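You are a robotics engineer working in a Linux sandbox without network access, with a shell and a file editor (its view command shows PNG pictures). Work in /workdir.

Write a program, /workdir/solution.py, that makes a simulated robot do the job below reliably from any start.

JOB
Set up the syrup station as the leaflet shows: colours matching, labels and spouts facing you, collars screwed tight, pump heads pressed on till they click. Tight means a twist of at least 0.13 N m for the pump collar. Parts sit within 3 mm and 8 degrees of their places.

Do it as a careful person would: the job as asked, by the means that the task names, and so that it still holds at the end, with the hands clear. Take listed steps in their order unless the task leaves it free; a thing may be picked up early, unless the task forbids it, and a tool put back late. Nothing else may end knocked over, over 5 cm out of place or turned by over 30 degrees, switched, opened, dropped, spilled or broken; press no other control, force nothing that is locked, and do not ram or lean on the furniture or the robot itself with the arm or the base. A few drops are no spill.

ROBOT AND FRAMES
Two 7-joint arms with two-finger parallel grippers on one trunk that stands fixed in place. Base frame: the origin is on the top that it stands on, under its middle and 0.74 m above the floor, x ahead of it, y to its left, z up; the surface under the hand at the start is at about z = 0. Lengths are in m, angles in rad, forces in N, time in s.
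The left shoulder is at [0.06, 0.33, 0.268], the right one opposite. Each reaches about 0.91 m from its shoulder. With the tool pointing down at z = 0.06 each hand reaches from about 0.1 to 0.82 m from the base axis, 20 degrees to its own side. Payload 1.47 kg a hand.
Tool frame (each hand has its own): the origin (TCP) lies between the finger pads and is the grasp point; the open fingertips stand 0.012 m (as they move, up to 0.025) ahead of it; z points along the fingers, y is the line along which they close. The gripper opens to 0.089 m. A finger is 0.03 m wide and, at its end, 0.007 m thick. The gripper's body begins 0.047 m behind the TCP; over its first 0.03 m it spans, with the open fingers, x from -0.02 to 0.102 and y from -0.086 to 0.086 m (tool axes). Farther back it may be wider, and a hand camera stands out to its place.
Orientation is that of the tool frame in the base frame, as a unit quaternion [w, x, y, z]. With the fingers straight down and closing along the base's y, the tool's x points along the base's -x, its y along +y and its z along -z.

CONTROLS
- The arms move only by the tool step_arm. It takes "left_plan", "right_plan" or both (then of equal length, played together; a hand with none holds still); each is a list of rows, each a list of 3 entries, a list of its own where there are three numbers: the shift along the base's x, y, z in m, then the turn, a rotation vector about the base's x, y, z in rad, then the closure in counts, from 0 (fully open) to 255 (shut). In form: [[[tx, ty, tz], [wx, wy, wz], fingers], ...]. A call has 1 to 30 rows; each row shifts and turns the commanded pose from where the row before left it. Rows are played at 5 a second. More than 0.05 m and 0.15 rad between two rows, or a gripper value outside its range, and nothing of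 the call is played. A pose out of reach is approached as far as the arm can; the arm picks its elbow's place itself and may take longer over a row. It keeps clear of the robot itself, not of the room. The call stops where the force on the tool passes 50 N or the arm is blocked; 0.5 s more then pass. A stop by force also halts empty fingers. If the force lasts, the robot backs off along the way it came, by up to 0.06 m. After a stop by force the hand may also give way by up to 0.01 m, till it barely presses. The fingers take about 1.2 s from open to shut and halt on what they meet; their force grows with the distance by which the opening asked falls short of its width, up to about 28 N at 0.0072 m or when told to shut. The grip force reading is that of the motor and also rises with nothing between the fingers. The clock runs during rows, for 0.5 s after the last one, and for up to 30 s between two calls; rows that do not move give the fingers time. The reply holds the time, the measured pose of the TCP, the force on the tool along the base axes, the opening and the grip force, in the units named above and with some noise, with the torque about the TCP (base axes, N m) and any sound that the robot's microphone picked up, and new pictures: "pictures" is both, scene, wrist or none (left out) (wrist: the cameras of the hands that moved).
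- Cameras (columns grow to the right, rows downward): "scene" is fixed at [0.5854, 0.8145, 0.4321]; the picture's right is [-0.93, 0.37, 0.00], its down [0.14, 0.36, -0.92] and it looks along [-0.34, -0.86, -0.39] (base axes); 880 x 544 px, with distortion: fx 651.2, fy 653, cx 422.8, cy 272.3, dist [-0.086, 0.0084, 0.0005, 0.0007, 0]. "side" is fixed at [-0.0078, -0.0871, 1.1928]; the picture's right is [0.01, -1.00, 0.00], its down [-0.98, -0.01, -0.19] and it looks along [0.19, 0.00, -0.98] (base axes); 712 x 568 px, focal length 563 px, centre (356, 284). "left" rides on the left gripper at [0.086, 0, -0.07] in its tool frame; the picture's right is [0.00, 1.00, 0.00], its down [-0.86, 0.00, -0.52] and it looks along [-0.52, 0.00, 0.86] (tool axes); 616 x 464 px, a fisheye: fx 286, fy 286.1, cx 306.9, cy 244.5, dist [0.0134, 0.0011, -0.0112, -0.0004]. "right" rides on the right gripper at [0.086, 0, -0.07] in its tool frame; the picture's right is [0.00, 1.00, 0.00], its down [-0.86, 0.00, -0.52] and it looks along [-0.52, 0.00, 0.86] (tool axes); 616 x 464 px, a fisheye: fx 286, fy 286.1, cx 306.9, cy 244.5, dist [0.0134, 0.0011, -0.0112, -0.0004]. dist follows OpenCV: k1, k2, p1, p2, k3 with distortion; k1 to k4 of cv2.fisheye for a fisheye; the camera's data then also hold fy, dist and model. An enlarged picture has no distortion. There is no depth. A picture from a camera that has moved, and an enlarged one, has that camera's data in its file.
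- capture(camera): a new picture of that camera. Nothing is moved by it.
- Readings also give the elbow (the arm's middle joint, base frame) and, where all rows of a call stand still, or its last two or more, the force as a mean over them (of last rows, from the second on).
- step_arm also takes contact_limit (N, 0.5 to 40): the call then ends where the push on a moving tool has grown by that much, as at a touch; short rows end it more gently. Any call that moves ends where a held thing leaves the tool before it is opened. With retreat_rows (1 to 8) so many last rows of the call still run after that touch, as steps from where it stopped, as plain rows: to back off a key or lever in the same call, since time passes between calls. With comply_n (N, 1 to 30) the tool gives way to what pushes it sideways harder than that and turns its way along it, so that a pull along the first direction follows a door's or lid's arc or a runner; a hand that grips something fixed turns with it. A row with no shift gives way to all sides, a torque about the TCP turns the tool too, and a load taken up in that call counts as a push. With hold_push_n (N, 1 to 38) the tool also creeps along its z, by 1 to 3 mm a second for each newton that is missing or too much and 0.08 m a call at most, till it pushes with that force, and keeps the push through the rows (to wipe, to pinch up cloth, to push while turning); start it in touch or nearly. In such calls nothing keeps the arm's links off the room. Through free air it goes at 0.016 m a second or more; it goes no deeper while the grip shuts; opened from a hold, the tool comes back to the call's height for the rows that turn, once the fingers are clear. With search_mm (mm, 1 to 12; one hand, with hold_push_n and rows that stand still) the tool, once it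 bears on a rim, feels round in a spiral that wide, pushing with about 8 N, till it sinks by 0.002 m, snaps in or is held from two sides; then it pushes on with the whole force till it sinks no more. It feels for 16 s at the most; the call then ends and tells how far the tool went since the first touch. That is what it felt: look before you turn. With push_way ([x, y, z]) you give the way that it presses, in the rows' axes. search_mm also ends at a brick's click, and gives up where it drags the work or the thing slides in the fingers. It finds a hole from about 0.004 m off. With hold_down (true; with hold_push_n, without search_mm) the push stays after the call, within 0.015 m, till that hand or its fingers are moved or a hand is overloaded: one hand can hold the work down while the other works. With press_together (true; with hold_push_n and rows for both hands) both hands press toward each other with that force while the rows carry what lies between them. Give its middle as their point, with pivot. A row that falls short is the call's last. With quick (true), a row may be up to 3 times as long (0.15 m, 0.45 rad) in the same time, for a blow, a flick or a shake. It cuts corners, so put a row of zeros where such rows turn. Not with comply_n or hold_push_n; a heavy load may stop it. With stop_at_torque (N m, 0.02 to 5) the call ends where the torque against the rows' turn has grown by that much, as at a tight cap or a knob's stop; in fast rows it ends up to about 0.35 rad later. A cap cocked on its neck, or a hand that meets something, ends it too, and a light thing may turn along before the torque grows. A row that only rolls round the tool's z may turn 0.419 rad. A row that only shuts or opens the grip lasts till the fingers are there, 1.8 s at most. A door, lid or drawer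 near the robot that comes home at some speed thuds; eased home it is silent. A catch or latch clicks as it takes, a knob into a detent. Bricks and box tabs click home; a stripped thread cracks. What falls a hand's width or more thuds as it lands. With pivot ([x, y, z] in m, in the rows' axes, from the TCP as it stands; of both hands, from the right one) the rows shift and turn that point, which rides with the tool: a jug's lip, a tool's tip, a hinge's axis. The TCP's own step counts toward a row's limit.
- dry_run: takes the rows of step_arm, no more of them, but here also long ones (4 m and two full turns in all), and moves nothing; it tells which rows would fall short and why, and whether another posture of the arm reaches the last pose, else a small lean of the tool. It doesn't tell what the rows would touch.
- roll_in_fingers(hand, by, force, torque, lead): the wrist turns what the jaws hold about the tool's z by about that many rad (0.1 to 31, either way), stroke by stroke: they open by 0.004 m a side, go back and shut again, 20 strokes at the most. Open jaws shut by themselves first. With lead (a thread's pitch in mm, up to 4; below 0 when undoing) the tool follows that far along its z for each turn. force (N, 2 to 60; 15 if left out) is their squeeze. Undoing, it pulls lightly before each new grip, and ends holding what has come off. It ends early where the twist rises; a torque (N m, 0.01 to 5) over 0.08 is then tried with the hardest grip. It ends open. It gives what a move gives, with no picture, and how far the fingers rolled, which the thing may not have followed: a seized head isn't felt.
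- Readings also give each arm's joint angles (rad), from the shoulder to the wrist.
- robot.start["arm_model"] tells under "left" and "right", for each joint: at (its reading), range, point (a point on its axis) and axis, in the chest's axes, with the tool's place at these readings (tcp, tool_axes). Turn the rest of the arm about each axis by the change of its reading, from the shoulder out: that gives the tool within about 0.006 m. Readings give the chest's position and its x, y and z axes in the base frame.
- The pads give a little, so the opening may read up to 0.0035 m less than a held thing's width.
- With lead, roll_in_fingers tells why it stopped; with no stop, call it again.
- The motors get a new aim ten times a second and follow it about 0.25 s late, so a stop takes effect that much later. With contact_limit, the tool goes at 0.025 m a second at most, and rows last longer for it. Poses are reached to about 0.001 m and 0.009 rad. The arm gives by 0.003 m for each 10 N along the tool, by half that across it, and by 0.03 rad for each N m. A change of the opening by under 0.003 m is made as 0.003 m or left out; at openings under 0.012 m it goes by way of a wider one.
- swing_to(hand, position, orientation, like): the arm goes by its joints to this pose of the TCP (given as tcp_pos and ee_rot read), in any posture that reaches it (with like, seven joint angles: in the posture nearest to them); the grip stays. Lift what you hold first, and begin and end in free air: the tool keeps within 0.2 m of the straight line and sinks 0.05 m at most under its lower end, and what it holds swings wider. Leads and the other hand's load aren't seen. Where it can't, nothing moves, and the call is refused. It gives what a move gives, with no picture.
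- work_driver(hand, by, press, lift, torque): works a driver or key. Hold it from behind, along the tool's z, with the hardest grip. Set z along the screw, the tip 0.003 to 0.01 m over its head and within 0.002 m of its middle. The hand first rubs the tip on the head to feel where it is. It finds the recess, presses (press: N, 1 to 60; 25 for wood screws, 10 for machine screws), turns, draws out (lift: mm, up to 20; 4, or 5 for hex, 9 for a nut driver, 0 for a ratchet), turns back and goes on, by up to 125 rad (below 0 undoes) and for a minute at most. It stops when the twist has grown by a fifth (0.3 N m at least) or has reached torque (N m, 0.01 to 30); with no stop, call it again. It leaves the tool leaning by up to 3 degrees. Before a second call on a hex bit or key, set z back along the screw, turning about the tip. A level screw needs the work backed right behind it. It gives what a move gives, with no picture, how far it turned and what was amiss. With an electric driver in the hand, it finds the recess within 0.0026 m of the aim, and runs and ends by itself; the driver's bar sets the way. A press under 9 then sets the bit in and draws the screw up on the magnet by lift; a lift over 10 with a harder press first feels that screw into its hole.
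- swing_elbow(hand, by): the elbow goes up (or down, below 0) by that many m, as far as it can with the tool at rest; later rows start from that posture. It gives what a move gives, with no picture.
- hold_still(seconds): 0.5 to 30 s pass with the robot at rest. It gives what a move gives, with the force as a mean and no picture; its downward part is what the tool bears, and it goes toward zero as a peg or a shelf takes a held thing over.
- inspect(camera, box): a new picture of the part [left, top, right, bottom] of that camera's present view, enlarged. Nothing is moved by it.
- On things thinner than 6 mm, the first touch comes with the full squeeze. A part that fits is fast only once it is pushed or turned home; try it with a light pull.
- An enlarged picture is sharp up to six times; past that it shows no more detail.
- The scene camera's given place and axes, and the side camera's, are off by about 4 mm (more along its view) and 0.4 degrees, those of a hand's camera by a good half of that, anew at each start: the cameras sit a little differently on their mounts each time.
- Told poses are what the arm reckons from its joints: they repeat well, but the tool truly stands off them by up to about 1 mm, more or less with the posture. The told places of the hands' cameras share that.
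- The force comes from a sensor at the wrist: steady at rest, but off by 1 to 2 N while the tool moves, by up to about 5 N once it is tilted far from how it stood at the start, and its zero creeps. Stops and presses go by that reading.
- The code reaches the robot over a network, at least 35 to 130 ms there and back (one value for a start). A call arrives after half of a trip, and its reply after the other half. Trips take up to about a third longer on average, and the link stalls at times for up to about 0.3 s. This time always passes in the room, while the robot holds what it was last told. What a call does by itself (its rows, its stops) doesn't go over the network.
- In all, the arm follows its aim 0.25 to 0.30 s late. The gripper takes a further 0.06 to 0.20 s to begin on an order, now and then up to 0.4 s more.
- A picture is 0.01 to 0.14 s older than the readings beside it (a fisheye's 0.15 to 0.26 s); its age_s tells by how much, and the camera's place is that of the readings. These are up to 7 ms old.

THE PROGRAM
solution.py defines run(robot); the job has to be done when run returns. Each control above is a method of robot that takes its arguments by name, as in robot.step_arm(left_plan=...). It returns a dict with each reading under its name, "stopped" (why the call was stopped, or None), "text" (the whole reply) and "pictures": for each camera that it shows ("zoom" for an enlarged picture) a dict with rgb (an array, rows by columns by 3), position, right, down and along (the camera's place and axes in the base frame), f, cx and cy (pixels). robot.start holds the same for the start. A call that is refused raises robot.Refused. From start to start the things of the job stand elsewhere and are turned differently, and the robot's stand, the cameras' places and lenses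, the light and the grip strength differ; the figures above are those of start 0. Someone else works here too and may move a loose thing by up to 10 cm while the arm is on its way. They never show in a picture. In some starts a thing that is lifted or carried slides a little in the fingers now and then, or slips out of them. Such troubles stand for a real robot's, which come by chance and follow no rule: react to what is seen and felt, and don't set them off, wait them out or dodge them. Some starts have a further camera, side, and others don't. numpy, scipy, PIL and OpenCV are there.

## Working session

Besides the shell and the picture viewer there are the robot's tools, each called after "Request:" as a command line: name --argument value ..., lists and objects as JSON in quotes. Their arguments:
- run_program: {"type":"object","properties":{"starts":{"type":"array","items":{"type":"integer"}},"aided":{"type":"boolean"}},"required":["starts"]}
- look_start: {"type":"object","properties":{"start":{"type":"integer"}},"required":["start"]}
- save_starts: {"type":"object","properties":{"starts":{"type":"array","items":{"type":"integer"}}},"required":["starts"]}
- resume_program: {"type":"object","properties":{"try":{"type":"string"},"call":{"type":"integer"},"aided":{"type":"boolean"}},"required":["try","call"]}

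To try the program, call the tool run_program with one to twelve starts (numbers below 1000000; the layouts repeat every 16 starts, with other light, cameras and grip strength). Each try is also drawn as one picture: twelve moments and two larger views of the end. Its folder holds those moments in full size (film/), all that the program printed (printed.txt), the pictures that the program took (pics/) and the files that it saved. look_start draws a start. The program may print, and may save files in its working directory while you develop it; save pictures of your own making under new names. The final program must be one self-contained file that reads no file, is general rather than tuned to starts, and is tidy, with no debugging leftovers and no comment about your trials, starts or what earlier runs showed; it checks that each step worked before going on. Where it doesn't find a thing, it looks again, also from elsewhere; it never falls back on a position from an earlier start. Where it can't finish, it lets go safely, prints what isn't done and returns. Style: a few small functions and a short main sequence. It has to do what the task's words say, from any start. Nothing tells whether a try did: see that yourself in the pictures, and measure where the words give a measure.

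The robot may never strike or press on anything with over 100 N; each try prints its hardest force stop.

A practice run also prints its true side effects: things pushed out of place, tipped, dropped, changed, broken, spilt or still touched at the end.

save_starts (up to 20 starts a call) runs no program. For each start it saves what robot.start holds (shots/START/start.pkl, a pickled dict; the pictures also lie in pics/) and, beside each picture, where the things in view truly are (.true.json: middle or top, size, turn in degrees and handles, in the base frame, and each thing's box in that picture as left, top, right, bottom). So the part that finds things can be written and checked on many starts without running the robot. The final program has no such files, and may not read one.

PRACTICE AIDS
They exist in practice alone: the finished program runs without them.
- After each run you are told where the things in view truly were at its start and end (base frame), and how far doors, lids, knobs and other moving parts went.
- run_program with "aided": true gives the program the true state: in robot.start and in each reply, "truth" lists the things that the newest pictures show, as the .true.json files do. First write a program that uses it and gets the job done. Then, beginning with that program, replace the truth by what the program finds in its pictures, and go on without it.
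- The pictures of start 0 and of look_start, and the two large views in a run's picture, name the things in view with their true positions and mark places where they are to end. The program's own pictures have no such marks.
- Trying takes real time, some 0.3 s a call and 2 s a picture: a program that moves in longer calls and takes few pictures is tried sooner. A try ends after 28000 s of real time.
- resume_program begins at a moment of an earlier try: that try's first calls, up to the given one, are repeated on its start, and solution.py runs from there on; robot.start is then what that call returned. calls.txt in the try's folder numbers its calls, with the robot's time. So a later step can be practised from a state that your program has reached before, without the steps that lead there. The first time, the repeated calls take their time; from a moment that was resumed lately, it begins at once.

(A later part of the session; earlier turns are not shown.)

```bash
. /workdir/dev/env; cd /workdir; wc -l src/*.py
```

```text
  150 src/1_geometry.py
  177 src/2_arm.py
  145 src/3_things.py
  200 src/4_view.py
  188 src/5_scene.py
  290 src/6_finding.py
  189 src/7_plan.py
  333 src/8_handling.py
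   82 src/9_main.py
 1754 total
```

```bash
. /workdir/dev/env; cd /workdir; cat src/8_*.py
```

```text
# ---------------------------------------------------------------- handling

def go_over(scene, thing, way, opening=None):
    """Takes the hand to the top of its way down, and checks that the rest of the way is in reach and clear."""
    if way.cost == np.inf:
        scene.tried.clear()
        if not scene.holder(thing):
            scene.doubt(thing)
        raise Failed(f"there is no room to handle the {thing}")
    arm, tool = way.arm, way.at @ way.grip
    scene.tried.append((arm, tool))
    if opening is not None:
        arm.jaws(opening)
    if not take_turn(scene, arm, way.joints):
        raise Failed(f"there is no way to the {thing}")
    rows = arm.rows_between(arm.aim, raised(tool, way.depth), 0.03) + arm.rows_between(raised(tool, way.depth), tool, 0.03)
    if "every row is in reach" not in scene.robot.dry_run(**{f"{arm.side}_plan": rows})["text"]:
        raise Failed(f"the {arm.side} hand can't get down to the {thing}")
    scene.tried.pop()
    view = photograph(scene, arm)
    if arm.load and measure_load(scene, arm, view) and misfit(inverse(arm.grasp), way.grip, 0.008, 0.08):
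        raise Failed(f"the {thing} has slid between the jaws")
    review(scene, arm, view)
    scene.tried.append((arm, tool))
    arm.way_out = way


def lower(arm, target, step=0.005):
    if not arm.move(target, step, contact_limit=6):
        raise Failed(f"the {arm.side} hand was stopped on its way down")


def holding(arm):
    return abs(arm.width - arm.rest.hold.width) < min(0.005, 0.6 * arm.rest.hold.width)


def notice_loss(arm):
    """Takes note of a part that is no longer between the jaws."""
    if arm.load and not holding(arm):
        print(f"The {arm.load} has slipped out of the jaws.")
        arm.load.found, arm.load.upset = False, True
        arm.load.setbacks += 1
        let_go(arm, arm.rest.hold.opening)


def withdraw(arm):
    """Goes back up to free air, the way that the hand came down."""
    way, arm.way_out = arm.way_out, None
    notice_loss(arm)
    for _ in range(2 if way else 0):
        rise = max((way.at @ way.grip)[2, 3] + way.depth - arm.aim[2, 3], 0)
        arrived = arm.move(raised(arm.aim, rise), 0.01) and arm.move(way.hover, 0.025)
        notice_loss(arm)
        if arrived:
            return


def reach(scene, thing, way, opening):
    """Brings the jaws to their place on a thing, after a close look at it."""
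    arm, landmark = way.arm, thing.landmark()
    go_over(scene, thing, way, opening)
    lower(arm, raised(way.at @ way.grip, way.depth))
    if not (there := locate(scene, arm, photograph(scene, arm), landmark, landmark.pose, FLAT / 2)):
        scene.doubt(landmark)
    if not there or misfit(thing.pose, way.at, 0.012, 0.2):
        raise Failed(f"the {thing} is not where it was")
    lower(arm, raised(thing.pose @ way.grip, way.depth))
    lower(arm, raised(thing.pose @ way.grip, 0.012))
    lower(arm, thing.pose @ way.grip, 0.003)


def square_up(arm):
    """Turns the jaws till they lie flat on a bottle's faces. Askew, they close less far."""
    hold, way, before = HOLDS["bottle"], 1, np.inf
    for _ in range(4):
        askew = (arm.width - hold.width) / 0.035
        if not 0.025 < askew < 0.4:
            return
        way, before = way if askew < before else -way, askew
        arm.jaws(hold.opening)
        arm.move(arm.aim @ arm.grasp @ pose(yaw=way * min(askew, 0.15)) @ inverse(arm.grasp), 0.01)
        arm.jaws(hold.width - 0.012)


def grip(arm, thing, rest):
    arm.load, arm.rest, arm.patience = thing, rest, thing.setbacks + 2
    arm.grasp = arm.first_grasp = inverse(arm.aim) @ thing.pose
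    arm.jaws(max(rest.hold.width - 0.012, 0))
    if thing.kind == "bottle" and upright(thing.pose):
        square_up(arm)
    if not holding(arm):
        let_go(arm, rest.hold.opening)
        raise Failed(f"the jaws missed the {thing}")


def let_go(arm, opening):
    arm.load = None
    arm.jaws(opening)


def pick(scene, thing):
    way, rest = way_to_pick(scene, thing, thing.pose), rest_of(thing.kind, thing.pose)
    if way.cost == np.inf and (thing.kind not in ("bottle", "pump") or lying(thing.pose)):
        return shove(scene, thing)
    reach(scene, thing, way, rest.hold.opening)
    grip(way.arm, thing, rest)
    thing.placed = False


def shove(scene, thing):
    """Shoves a part that is hemmed in to where it has more room."""
    way, shift = way_to_shove(scene, thing)
    reach(scene, thing, way, 0)
    way.arm.move(pose(*shift) @ way.arm.aim, 0.003, contact_limit=4)
    way.arm.move(pose(*-0.1 * shift) @ way.arm.aim, 0.003)
    way.arm.way_out = way._replace(hover=pose(*0.5 * shift) @ way.hover)
    thing.pose, thing.found, thing.placed, thing.upset = pose(*0.7 * shift) @ thing.pose, False, False, True


def hand_over(scene, giver):
    """Passes a part that was not upright to the other hand, which takes it with the usual grip."""
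    thing, taker = giver.load, scene.other(giver)
    rest, usual = RESTS[thing.kind][0], counter_grip(thing.kind, inverse(giver.first_grasp), giver.rest.hold.width)
    if usual is None or thing.setbacks > giver.patience:
        return set_down(scene, giver)
    give, take = meeting(scene, giver, usual)
    taker.jaws(rest.hold.opening)
    if not (take_turn(scene, giver, give) and travel(scene, taker, take)):
        raise Failed(f"the hands can't meet to turn the {thing} over")
    measure_load(scene, giver, photograph(scene, giver))
    ready, target = taker.aim, thing.pose @ usual
    try:
        lower(taker, target @ pose(z=-0.03))
        lower(taker, target, 0.003)
        grip(taker, thing, rest)
        let_go(giver, giver.rest.hold.release)
        giver.move(giver.aim @ pose(z=-0.06), 0.005)
    finally:
        taker.move(ready, 0.005)
    scene.active = giver


def set_down(scene, arm):
    """Puts the held part down out of its place."""
    thing, way = arm.load, way_to_set_down(scene, arm)
    go_over(scene, thing, way)
    lower(arm, raised(way.at @ inverse(arm.grasp), way.depth))
    lower(arm, raised(way.at @ inverse(arm.grasp), 0.006))
    arm.move(raised(way.at @ inverse(arm.grasp), -0.002), 0.0015, contact_limit=5)
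    let_go(arm, arm.rest.hold.release)
    thing.pose, thing.found = way.at, thing.setbacks <= arm.patience and not thing.faces


def line_up(scene, way):
    """Lines the held part up over its place, both seen in one picture. Gives the tool pose that seats it."""
    arm, thing, landmark = way.arm, way.arm.load, way.arm.load.base.landmark()
    offset, target = inverse(thing.goal()) @ way.at, way.at @ inverse(arm.grasp)
    for _ in range(3):
        lower(arm, raised(target, way.depth))
        view = photograph(scene, arm)
        if not measure_load(scene, arm, view):
            raise Failed(f"the {thing} can't be made out between the jaws")
        if not locate(scene, arm, view, landmark, landmark.pose, FLAT / 3):
            scene.doubt(landmark)
            raise Failed(f"the {landmark} can't be made out under the {thing}")
        lag = pose(*(arm.aim - arm.tool)[:2, 3])
        target = lag @ thing.goal() @ offset @ inverse(arm.grasp)
        if not misfit(raised(target, way.depth), arm.aim, 0.002, 0.03):
            break
    lower(arm, raised(target, way.depth))
    return target


def seat(arm, target):
    """Lowers the held part till the tool is at the target; where it meets a rim, it feels for the way in."""
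    kind = arm.load.kind
    lower(arm, raised(target, ENTRY[kind] + 0.005))
    arm.move(raised(target, -0.002), 0.003 if kind == "pump" else 0.002, contact_limit=6)
    high = lambda: arm.tool[2, 3] > target[2, 3] + (-0.001 if kind == "head" else 0.003)
    for options in ({"rows": 6}, {"search_mm": 4}):
        if high():
            arm.push(14 if kind == "head" else 7, **options)
    if high() or arm.tool[2, 3] < target[2, 3] - 0.0065:
        raise Failed(f"the {arm.load} did not go into its place")


def slide_in(arm, target):
    """Dips the further end of a tray into its place and slides it up to the wall there, so that the other end will fall in.

    The grate is then laid on the pan's back rim and drawn forward off it.
    """
    tray, end, grate = target @ arm.grasp, -np.sign(inverse(arm.grasp)[1, 3]), arm.load.kind == "grate"
    along, back = end * tray[:3, 1], arm.load.goal()[:3, 0]
    dipped = tray @ pose(0, -0.016 * end, 0.005 * grate, roll=-0.055 * end) @ inverse(arm.grasp)
    lower(arm, raised(dipped, 0.012))
    arm.move(dipped, 0.002, contact_limit=6)
    if arm.tool[2, 3] > dipped[2, 3] + 0.004:
        raise Failed(f"the {arm.load} did not go into its place")
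    arm.move(pose(*0.03 * along) @ arm.aim, 0.0006, contact_limit=3.5)
    if grate:
        slid = (arm.aim - dipped)[:3, 3] @ along - 0.016
        arm.move(pose(*slid * along) @ raised(target, -0.002), 0.0015, contact_limit=6)
        arm.move(pose(*-0.0048 * back - 0.0018 * along) @ arm.aim, 0.001)


def put(scene, arm):
    """Puts the held part in its place, or else down where it can be looked at and taken with a better grip."""
    thing = arm.load
    if thing.setbacks:
        measure_load(scene, arm, photograph(scene, arm))
    way = way_in(scene, arm, thing, inverse(arm.grasp))
    if thing.kind != "pump" and (way.cost > DETOUR + 1 or thing.setbacks > arm.patience or thing.faces) or way.cost == np.inf:
        return set_down(scene, arm)
    go_over(scene, thing, way)
    (slide_in if thing.kind in TRAYS else seat)(arm, line_up(scene, way))
    let_go(arm, HOLDS[thing.kind].release)
    thing.pose, thing.placed = thing.loose(), True
    if thing.kind == "bottle":
        thing.faces = dict(zip(FACES, (0.2, 0, 0, 0)))
    if thing.kind not in TRAYS:
        check(scene, arm, thing)


def check(scene, arm, thing):
    """Makes sure by a picture from above that a part is at its place."""
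    withdraw(arm)
    if not locate(scene, arm, photograph(scene, arm), thing, thing.pose, FLAT / 4) or not thing.is_seat(thing.pose):
        thing.found = thing.placed = scene.rack.found = False
        thing.upset = True
        raise Failed(f"the {thing} does not sit right")


def poise(scene, thing):
    """Brings the shut fingertips to just above the middle of a part that is in its place. Gives the arm."""
    hold = Hold(0, 0, 0, TOPS[thing.kind] + 0.016)
    way = way_to_work(scene, thing, hold._replace(yaws=(90, 270)) if thing.kind in TRAYS else hold)
    reach(scene, thing, way, 0)
    return way.arm


def proud(arm, thing):
    """How far a part stands above its place, felt with the shut fingertips."""
    level = thing.goal()[2, 3] + TOPS[thing.kind] + fingertip(0)
    arm.move(raised(arm.aim, level - 0.004 - arm.aim[2, 3]), 0.001, contact_limit=4)
    return arm.tool[2, 3] - level


def feel_over(scene, tray):
    """Feels which way up a tray has fallen: when it is upright, a pan's middle is low and a grate's high."""
    tray.upset, way = False, way_to_work(scene, tray, Hold(0, 0, 0, 0.03))
    reach(scene, tray, way, 0)
    way.arm.move(raised(way.arm.aim, -0.021), 0.001, contact_limit=4)
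    high = way.arm.tool[2, 3] - fingertip(0) > 0.012
    if upright(tray.pose) != (high == (tray.kind == "grate")):
        tray.pose = tray.pose @ TUMBLED[tray.kind][0].pose


def downhill(arm, tray, above):
    """The shift that takes a tray off the rim on which it has caught: toward the side or end that is felt to be lower."""
    corners, axes, heights = np.array(list(product((-1, 1), repeat=2))), tray.goal()[:3, :2], []
    for corner in corners:
        start = pose(*axes @ (corner * [0.008, 0.04])) @ above
        arm.move(start, 0.005, contact_limit=6)
        heights.append(proud(arm, tray))
        arm.move(start, 0.005)
    rises = heights @ corners
    return axes @ (-np.sign(rises) * (np.abs(rises) == np.abs(rises).max()) * [0.003, 0.008])


def bed_in(scene, tray):
    """Feels whether a tray lies flat in its place, and drags it in if it has caught on a rim."""
    arm = poise(scene, tray)
    above = arm.aim
    for _ in range(5):
        if (height := proud(arm, tray)) < 0.0008:
            break
        arm.move(above, 0.005)
        shift = downhill(arm, tray, above)
        arm.move(above, 0.005, contact_limit=6)
        proud(arm, tray)
        arm.push(5, 4)
        arm.push(5, 8, shift / 8)
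        arm.move(raised(arm.aim, 0.008), 0.004)
        arm.move(above, 0.005)
    if not -0.003 < height < 0.0008:
        tray.pose, tray.placed, tray.found = raised(tray.goal(), HOLDS[tray.kind].spare), False, height > 0
        raise Failed(f"the {tray} does not lie flat")
    tray.pose = tray.goal()


def screw(scene, collar):
    """Screws a collar down till it is tight."""
    way = way_to_work(scene, collar, HOLDS["collar"])
    reach(scene, collar, way, HOLDS["collar"].opening)
    arm = way.arm
    reply = arm.read(scene.robot.roll_in_fingers(hand=arm.side, by=20, force=15, torque=0.2, lead=1000 * LEAD))
    arm.aim = arm.tool
    arm.jaws(HOLDS["collar"].opening)
    left = collar.pose[2, 3] - collar.goal()[2, 3] - LEAD * reply["fingers rolled"] / (2 * np.pi)
    collar.pose = raised(collar.pose, collar.goal()[2, 3] + max(left, 0) - collar.pose[2, 3])
    if "rose to the torque" not in str(reply["stopped"]) or left > 0.0005:
        raise Failed("a collar is not tight yet")


def align(scene, head):
    """Turns a head, where it sits, so that its spout comes round to the front."""
    way = way_to_work(scene, head, HOLDS["head"])
    reach(scene, head, way, HOLDS["head"].opening)
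    arm, askew = way.arm, np.clip(heading(inverse(head.goal()) @ head.pose), -0.3, 0.3)
    grip(arm, head, RESTS["head"][0])
    arm.move(head.pose @ pose(yaw=-askew) @ inverse(arm.grasp), 0.01, stop_at_torque=0.5)
    let_go(arm, HOLDS["head"].release)
    check(scene, arm, head)


def press(scene, head):
    """Presses a head, harder and harder, till it clicks."""
    arm = poise(scene, head)
    above = arm.aim
    if proud(arm, head) > 0.002:
        for force in (12, 20, 26, 32, 38, 38):
            if "heard" in arm.push(force, 8, comply_n=1.5):
                break
        arm.move(raised(arm.aim, 0.045), 0.005)
        arm.aim = arm.tool  # the arm has sprung back
        arm.move(above, 0.005)
    height = proud(arm, head)
    head.pose = raised(head.pose, head.goal()[2, 3] + height - head.pose[2, 3])
    if height > 0.002:
        raise Failed(f"the {head} did not click")
    check(scene, arm, head)
```

```bash
. /workdir/dev/env; cd /workdir; cat src/9_*.py src/7_*.py
```

```text
# ---------------------------------------------------------------- the job

FINISHES = {"pan": bed_in, "grate": bed_in, "collar": screw, "head": press}


def get_bearings(scene):
    """Finds the rack and sets both hands' cameras by it."""
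    for arm in scene.arms:
        arm.move(raised(arm.tool, max(VIEW_HEIGHT - arm.tool[2, 3], 0)))
    waiting = [scene.active, scene.other(scene.active)]
    for _ in range(6):
        with suppress(Failed):
            find(scene, [scene.rack])
            calibrate(scene, waiting[0])
            waiting.pop(0)
        if not waiting:
            return
    raise Stuck("the cameras can't be set by the rack")


def advance(scene, part):
    """Does the next thing that a part needs: into a hand, the right way up, into its place, fast."""
    find(scene, scene.things)
    if arm := scene.holder(part):
        (put if upright(arm.rest.pose) else hand_over)(scene, arm)
    elif part.kind in TRAYS and part.upset and not part.is_seat(part.pose):
        feel_over(scene, part)
    elif not part.sits():
        (align if part.placed and part.kind == "head" else pick)(scene, part)
    else:
        if part.kind in FINISHES:
            FINISHES[part.kind](scene, part)
        part.done = part.sits()


def do_step(scene, parts):
    """Does one step of the leaflet. A part that gives trouble is tried again after the others."""
    for _ in range(25 * len(parts)):
        part = min(parts, key=lambda part: (part.done, not scene.holder(part), part.setbacks))
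        if part.done:
            return
        try:
            advance(scene, part)
        except Failed as trouble:
            print(f"Trying again: {trouble}")
            part.setbacks += 1
        for arm in scene.arms:
            withdraw(arm)
        if part.done:
            scene.tried.clear()
    raise Stuck(f"the {part} won't go into its place")


def finish(scene):
    """Puts down whatever is still held and takes the hands clear."""
    for arm in scene.arms:
        for _ in range(3):
            with suppress(Failed):
                if arm.load:
                    set_down(scene, arm)
            withdraw(arm)
        if arm.load:
            top = arm.aim
            arm.move(raised(top, -top[2, 3]), 0.002, contact_limit=4)
            let_go(arm, arm.rest.hold.release)
            arm.move(top, 0.01)
    for arm in (scene.active, scene.other(scene.active)):
        with suppress(Failed):
            park(scene, arm)


def run(robot):
    scene = Scene(robot)
    try:
        get_bearings(scene)
        for parts in scene.steps:
            do_step(scene, parts)
    except Stuck as trouble:
        print(f"Stopped: {trouble}")
    finish(scene)
    left = [str(part) for parts in scene.steps for part in parts if not part.done]
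    print("Not done: " + ", ".join(left) if left else "The syrup station is set up.")
# ---------------------------------------------------------------- choosing an arm, a grip and a way down

TOPS = {"pan": 0.004, "grate": 0.02, "head": 0.0275}  # where the shut fingertips meet a part's middle
ENTRY = {"pan": 0.002, "grate": 0.002, "bottle": 0.032, "pump": 0.088, "collar": 0.044, "head": 0.002}
PITCHES = (0, 0.25, -0.25, 0.4, -0.4, 0.55, -0.55, 0.7, -0.7)
SHIFTS = np.array([(0, 0, 0)] + [(reach * np.cos(angle), reach * np.sin(angle), 0)
                                 for reach in (0.05, 0.11) for angle in np.arange(8) * np.pi / 4])
SWIVELS = np.array([0, 0.5, -0.5, 1, -1])
DETOUR = 6  # the cost of setting a part down on its way

Way = namedtuple("Way", "cost arm at grip depth hover joints")
NO_WAY = Way(np.inf, *[None] * 6)


def cheapest(ways):
    return min(ways, key=lambda way: way.cost, default=NO_WAY)


def grips(hold, pitches=PITCHES, frame=np.eye(4)):
    """Tool poses for a hold in the part's frame, each with its cost, the plainest first."""
    options = []
    for pitch, (ahead, aside), yaw in product(pitches, hold.places, np.radians(hold.yaws)):
        pads = pose(yaw=yaw) @ downward(ahead, aside, hold.tips + 0.008 * np.cos(pitch) + 0.015 * abs(np.sin(pitch)), 0, pitch)
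        cost = (12 if ahead else 2.5) * abs(pitch) + 12 * abs(ahead) + (ahead > 0)
        options.append((cost, frame @ pads @ pose(z=0.008 - fingertip(hold.width))))
    return sorted(options, key=lambda option: option[0])


def approach(scene, arm, thing, at, grip, widths, depth, carry=True):
    """The best way down to a grip on a thing at a pose: from free air to depth above it, then straight down."""
    tool, part = at @ grip, apply(at, skin_of(thing.kind))
    repeats = sum(np.exp(-norm((tool - T)[:3] * [0.5, 0.5, 0.5, 12]) ** 2) for used, T in scene.tried if used is arm)
    if repeats > 2.5 or norm(tool[:2, 3] - SHOULDERS[arm.side]) > 0.88:
        return NO_WAY
    nest = [] if misfit(at, thing.goal(), 0.025, np.pi) else thing.bases()
    hand = np.vstack([hand_skin(width) for width in widths])
    strangers = scene.fixtures() + scene.parked[arm] + scene.solids([thing, *nest])
    obstacles = strangers + [solid for base in nest for solid in base.solids()]
    own = [solid.moved(at) for solid in SHAPES[thing.kind]]
    if gaps(apply(tool, hand)[None], obstacles).min() < 0.002:
        return NO_WAY
    if arm.load is not thing and gap(apply(tool, hand_skin(max(widths))), own).min() < 0.001:
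        return NO_WAY

    lift = max(scene.free_height() + sag(thing) - min(part[:, 2].min(), tool[2, 3] - 0.025), depth)
    paths = np.tile(tool, (len(SHIFTS), 5, 1, 1))
    paths[..., :3, 3] += np.array([1, 0.67, 0.33, 0, 0])[:, None] * (SHIFTS[:, None] + [0, 0, lift - depth])
    paths[:, :4, 2, 3] += depth
    seeds = np.vstack([arm.posture(paths[:, 0], swivel) for swivel in SWIVELS])
    hovers, slack = arm.solve(np.tile(paths[:, 0], (len(SWIVELS), 1, 1)), seeds)
    lows, low_slack = arm.solve(np.tile(tool, (len(SWIVELS), 1, 1)), hovers[::len(SHIFTS)])
    lows, slack = lows.repeat(len(SHIFTS), 0), np.minimum(slack, low_slack.repeat(len(SHIFTS)))
    costs = (3 * np.maximum(0.5 - slack, 0) + 0.08 * np.abs(lows[:, 6]) + 0.5 * np.abs(hovers[:, 2])
             + 5 * np.tile(norm(SHIFTS, axis=1), len(SWIVELS)) + 1.5 * repeats)
    costs[(slack < 0.05) | (np.abs(hovers - lows).max(1) > 1.5)] = np.inf

    bearing = gaps(part[None], obstacles)[0] < 0.003
    bearing[0] = bearing[len(strangers):] = True
    best = NO_WAY
    for index in np.argsort(costs)[:30]:
        if costs[index] >= best.cost:
            break
        path = paths[index % len(SHIFTS)]
        room = np.minimum(gaps(apply(path, hand), obstacles), arm.link_gaps(np.linspace(hovers[index], lows[index], 5), obstacles))
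        carried = gaps(apply(path[:4] @ inverse(tool), part), obstacles).min(0)
        carried[1:1 + len(BARRED)] += 0.02  # a part may come nearer to a column than a hand
        carried[len(strangers):] += 0.02 * thing.placed
        room = np.minimum(room.min(0), carried if carry else FAR)
        cost = costs[index] + 2 * norm(np.maximum(1 - room[~bearing] / 0.02, 0) ** 2)
        if room.min() > 0.002 and cost < best.cost:
            best = Way(cost, arm, at, grip, depth, path[0], hovers[index])
    return best


def way_in(scene, arm, thing, grip):
    """The best way to bring a part to its place, with this grip on it."""
    hold, depth = HOLDS[thing.kind], 0.025 + ENTRY[thing.kind]
    lean = pose(0.003, pitch=-0.15) if thing.kind == "grate" else np.eye(4)  # its front runner is to hang into the pan
    seats = (raised(thing.goal(), hold.spare) @ lean @ turn for turn in turns(thing.kind))
    return cheapest(approach(scene, arm, thing, seat, grip, (hold.width, hold.release), depth) for seat in seats)


def counter_grip(kind, grip, width):
    """The plainest usual grip on a part that keeps clear of a hand which already has this grip on it, if there is one."""
    hold, giver = HOLDS[kind], [solid.moved(grip) for solid in hand_solids(width)]
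    taker = np.vstack([hand_skin(hold.width), hand_skin(hold.opening)])
    return next((T for _, T in grips(hold, [0]) if gap(apply(T, taker), giver).min() > 0.002), None)


def onward_cost(scene, arm, thing, rest, grip):
    """What it costs to bring a part to its place from this grip: by way of the other hand if it is not upright."""
    if not upright(rest.pose):
        arm, grip = scene.other(arm), counter_grip(thing.kind, grip, rest.hold.width)
    cost = np.inf if grip is None else way_in(scene, arm, thing, grip).cost
    return cost if cost < np.inf else DETOUR + 10 * (thing.kind == "pump")


def way_to_pick(scene, thing, at):
    """The best way to pick a part up from a pose, counting what it then costs to bring it to its place."""
    rest, best, onward = rest_of(thing.kind, at), NO_WAY, {}
    hold, depth = rest.hold, 0.1 if thing.kind == "pump" and upright(at) else 0.035
    for (cost, grip), arm in product(grips(hold, frame=inverse(rest.pose)), scene.arms):
        if cost >= best.cost:
            break
        way = approach(scene, arm, thing, at, grip, (hold.width, hold.opening), depth)
        cost += way.cost + (0 if arm is scene.active else 0.2)
        if cost < best.cost:
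            key = arm, min(tuple((turn @ grip).round(3).flat) for turn in turns(thing.kind))
            onward[key] = onward.get(key) or onward_cost(scene, arm, thing, rest, grip)
            best = cheapest([best, way._replace(cost=cost + onward[key])])
    return best


def way_to_work(scene, thing, hold):
    """The best way to come straight down on a part, without lifting it."""
    options = grips(hold._replace(places=[(0, 0)]), [0], inverse(rest_of(thing.kind, thing.pose).pose))
    return cheapest(approach(scene, arm, thing, thing.pose, grip, (hold.width, hold.opening), 0.03, carry=False)
                    for (_, grip), arm in product(options, scene.arms))


def way_to_shove(scene, thing):
    """A way to bring the shut fingertips down beside a part, and the shift with which they then shove it to more room."""
    skin = thing.skin()
    middle, floor = skin.mean(0), skin[:, 2].min() + 0.003
    others = [solid for solid in BARRED + MAST + PLUGS + scene.solids([thing]) if solid.bounds[1, 2] > floor]
    room = lambda shift: np.sqrt(np.abs(gaps(skin + np.outer([0.3, 0.6, 1], shift)[:, None], others))).sum()
    ranked = sorted(SHIFTS[1:9], key=room, reverse=True)
    for rank, lean in sorted(product(range(6), (0, 0.35, 0.7)), key=lambda option: option[0] + 6 * option[1]):
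        forward = ranked[rank] / norm(ranked[rank])
        for _ in range(60 if lean else 20):
            toward, yaw, aside, z = CHANCE.uniform([-np.pi, -np.pi, -0.012, floor], [np.pi, np.pi, 0.012, floor + 0.01])
            x, y, _ = middle - forward * (((middle - skin) @ forward).max() + 0.02) + aside * np.cross(forward, [0, 0, 1])
            grip = inverse(thing.pose) @ pose(x, y, z + 0.01 * lean, toward, lean) @ downward(0, 0, fingertip(0), yaw)
            for arm in scene.arms:
                ways = (approach(scene, arm, thing, pose(*share * forward) @ thing.pose, grip, [0], 0.04, carry=False)
                        for share in (0.07, 0.035, 0))
                if all((way := option).cost < np.inf for option in ways):
                    return way, 0.07 * forward
    return NO_WAY, None


def way_to_set_down(scene, arm):
    """A way to put the held part down where it can be taken with a better grip: a pump in the stand, others on the table."""
    thing, (rest, hold), area = arm.load, arm.rest, WORK_AREA.moved(scene.rack.pose)
    places = [pose(x, y, 0, yaw) @ rest for x, y, _ in sorted(CELLS, key=lambda cell: np.hypot(cell[0] - 0.25, cell[1]))
              for yaw in FACES]
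    others, depth = TRUNK + scene.solids([thing]), 0.025
    if thing.kind == "pump" and upright(rest):
        places = [scene.stand.pose @ holder @ turn for turn in turns("pump") for holder in HOLDERS]
        others, depth = TRUNK + scene.solids([thing, scene.stand]), depth + ENTRY["pump"]
    free = (at for at in places if area.distance(part := apply(at, skin_of(thing.kind))).max() < -0.045
            and gaps(part[None], others).min() > 0.025)
    ways = (approach(scene, arm, thing, raised(at, 0.008), inverse(arm.grasp), (hold.width, hold.release), depth)._replace(at=at)
            for at in islice(free, 240))  # the last of the way is gone by touch
    best = NO_WAY
    for way in islice((way for way in ways if way.cost < np.inf), 12):
        best = cheapest([best, way._replace(cost=way.cost + min(way_to_pick(scene, thing, way.at).cost, 2 * DETOUR))])
        if best.cost < 3:
            break
    return best


def any_posture(scene, arm, tool):
    """The easiest joint angles that hold the tool at a pose in free air, and their cost."""
    seeds = arm.posture(np.tile(tool, (60, 1, 1)), 0)
    seeds[:, 4:] = np.random.default_rng(0).uniform([-2.5, 0.3, -3], [2.5, 2.5, 3], (60, 3))
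    joints, slack = arm.solve(np.tile(tool, (60, 1, 1)), seeds)
    room = arm.gaps(joints, hand_skin(OPEN)[::3], scene.fixtures() + scene.solids([arm.load])).min(1)
    costs = np.where((slack > 0.3) & (room > 0.03), norm(joints[:, [1, 4, 6]], axis=1), np.inf)
    return joints[costs.argmin()], costs.min()


def meeting(scene, giver, grip):
    """Joint angles for both arms at which the other hand stands 0.08 m short of this grip on the giver's load."""
    taker, side, options = scene.other(giver), np.sign(SHOULDERS[giver.side][1]), []
    spins = np.array([nudge([0, 0, 0, *spin]) for spin in CHANCE.uniform(-np.pi, np.pi, (2000, 3))])
    inward = (spins @ inverse(giver.grasp))[:, :3, 2] @ [0.2, -side, -0.6] + (spins @ grip)[:, :3, 2] @ [0.2, side, -0.6]
    for spin in spins[np.argsort(-inward)[:30]]:
        at = pose(CHANCE.uniform(0.24, 0.38), 0, CHANCE.uniform(0.33, 0.42)) @ spin
        give, cost = any_posture(scene, giver, at @ inverse(giver.grasp))
        take, more = any_posture(scene, taker, at @ grip @ pose(z=-0.08))
        if taker.gaps(take[None], hand_skin(OPEN)[::3], giver.body(give, BERTH)).min() > 0.005:
            options.append((cost + more, give, take))
    cost, give, take = min(options, key=lambda option: option[0], default=(np.inf, None, None))
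    if cost == np.inf:
        raise Failed(f"there is no room to turn the {giver.load} over")
    return give, take
```

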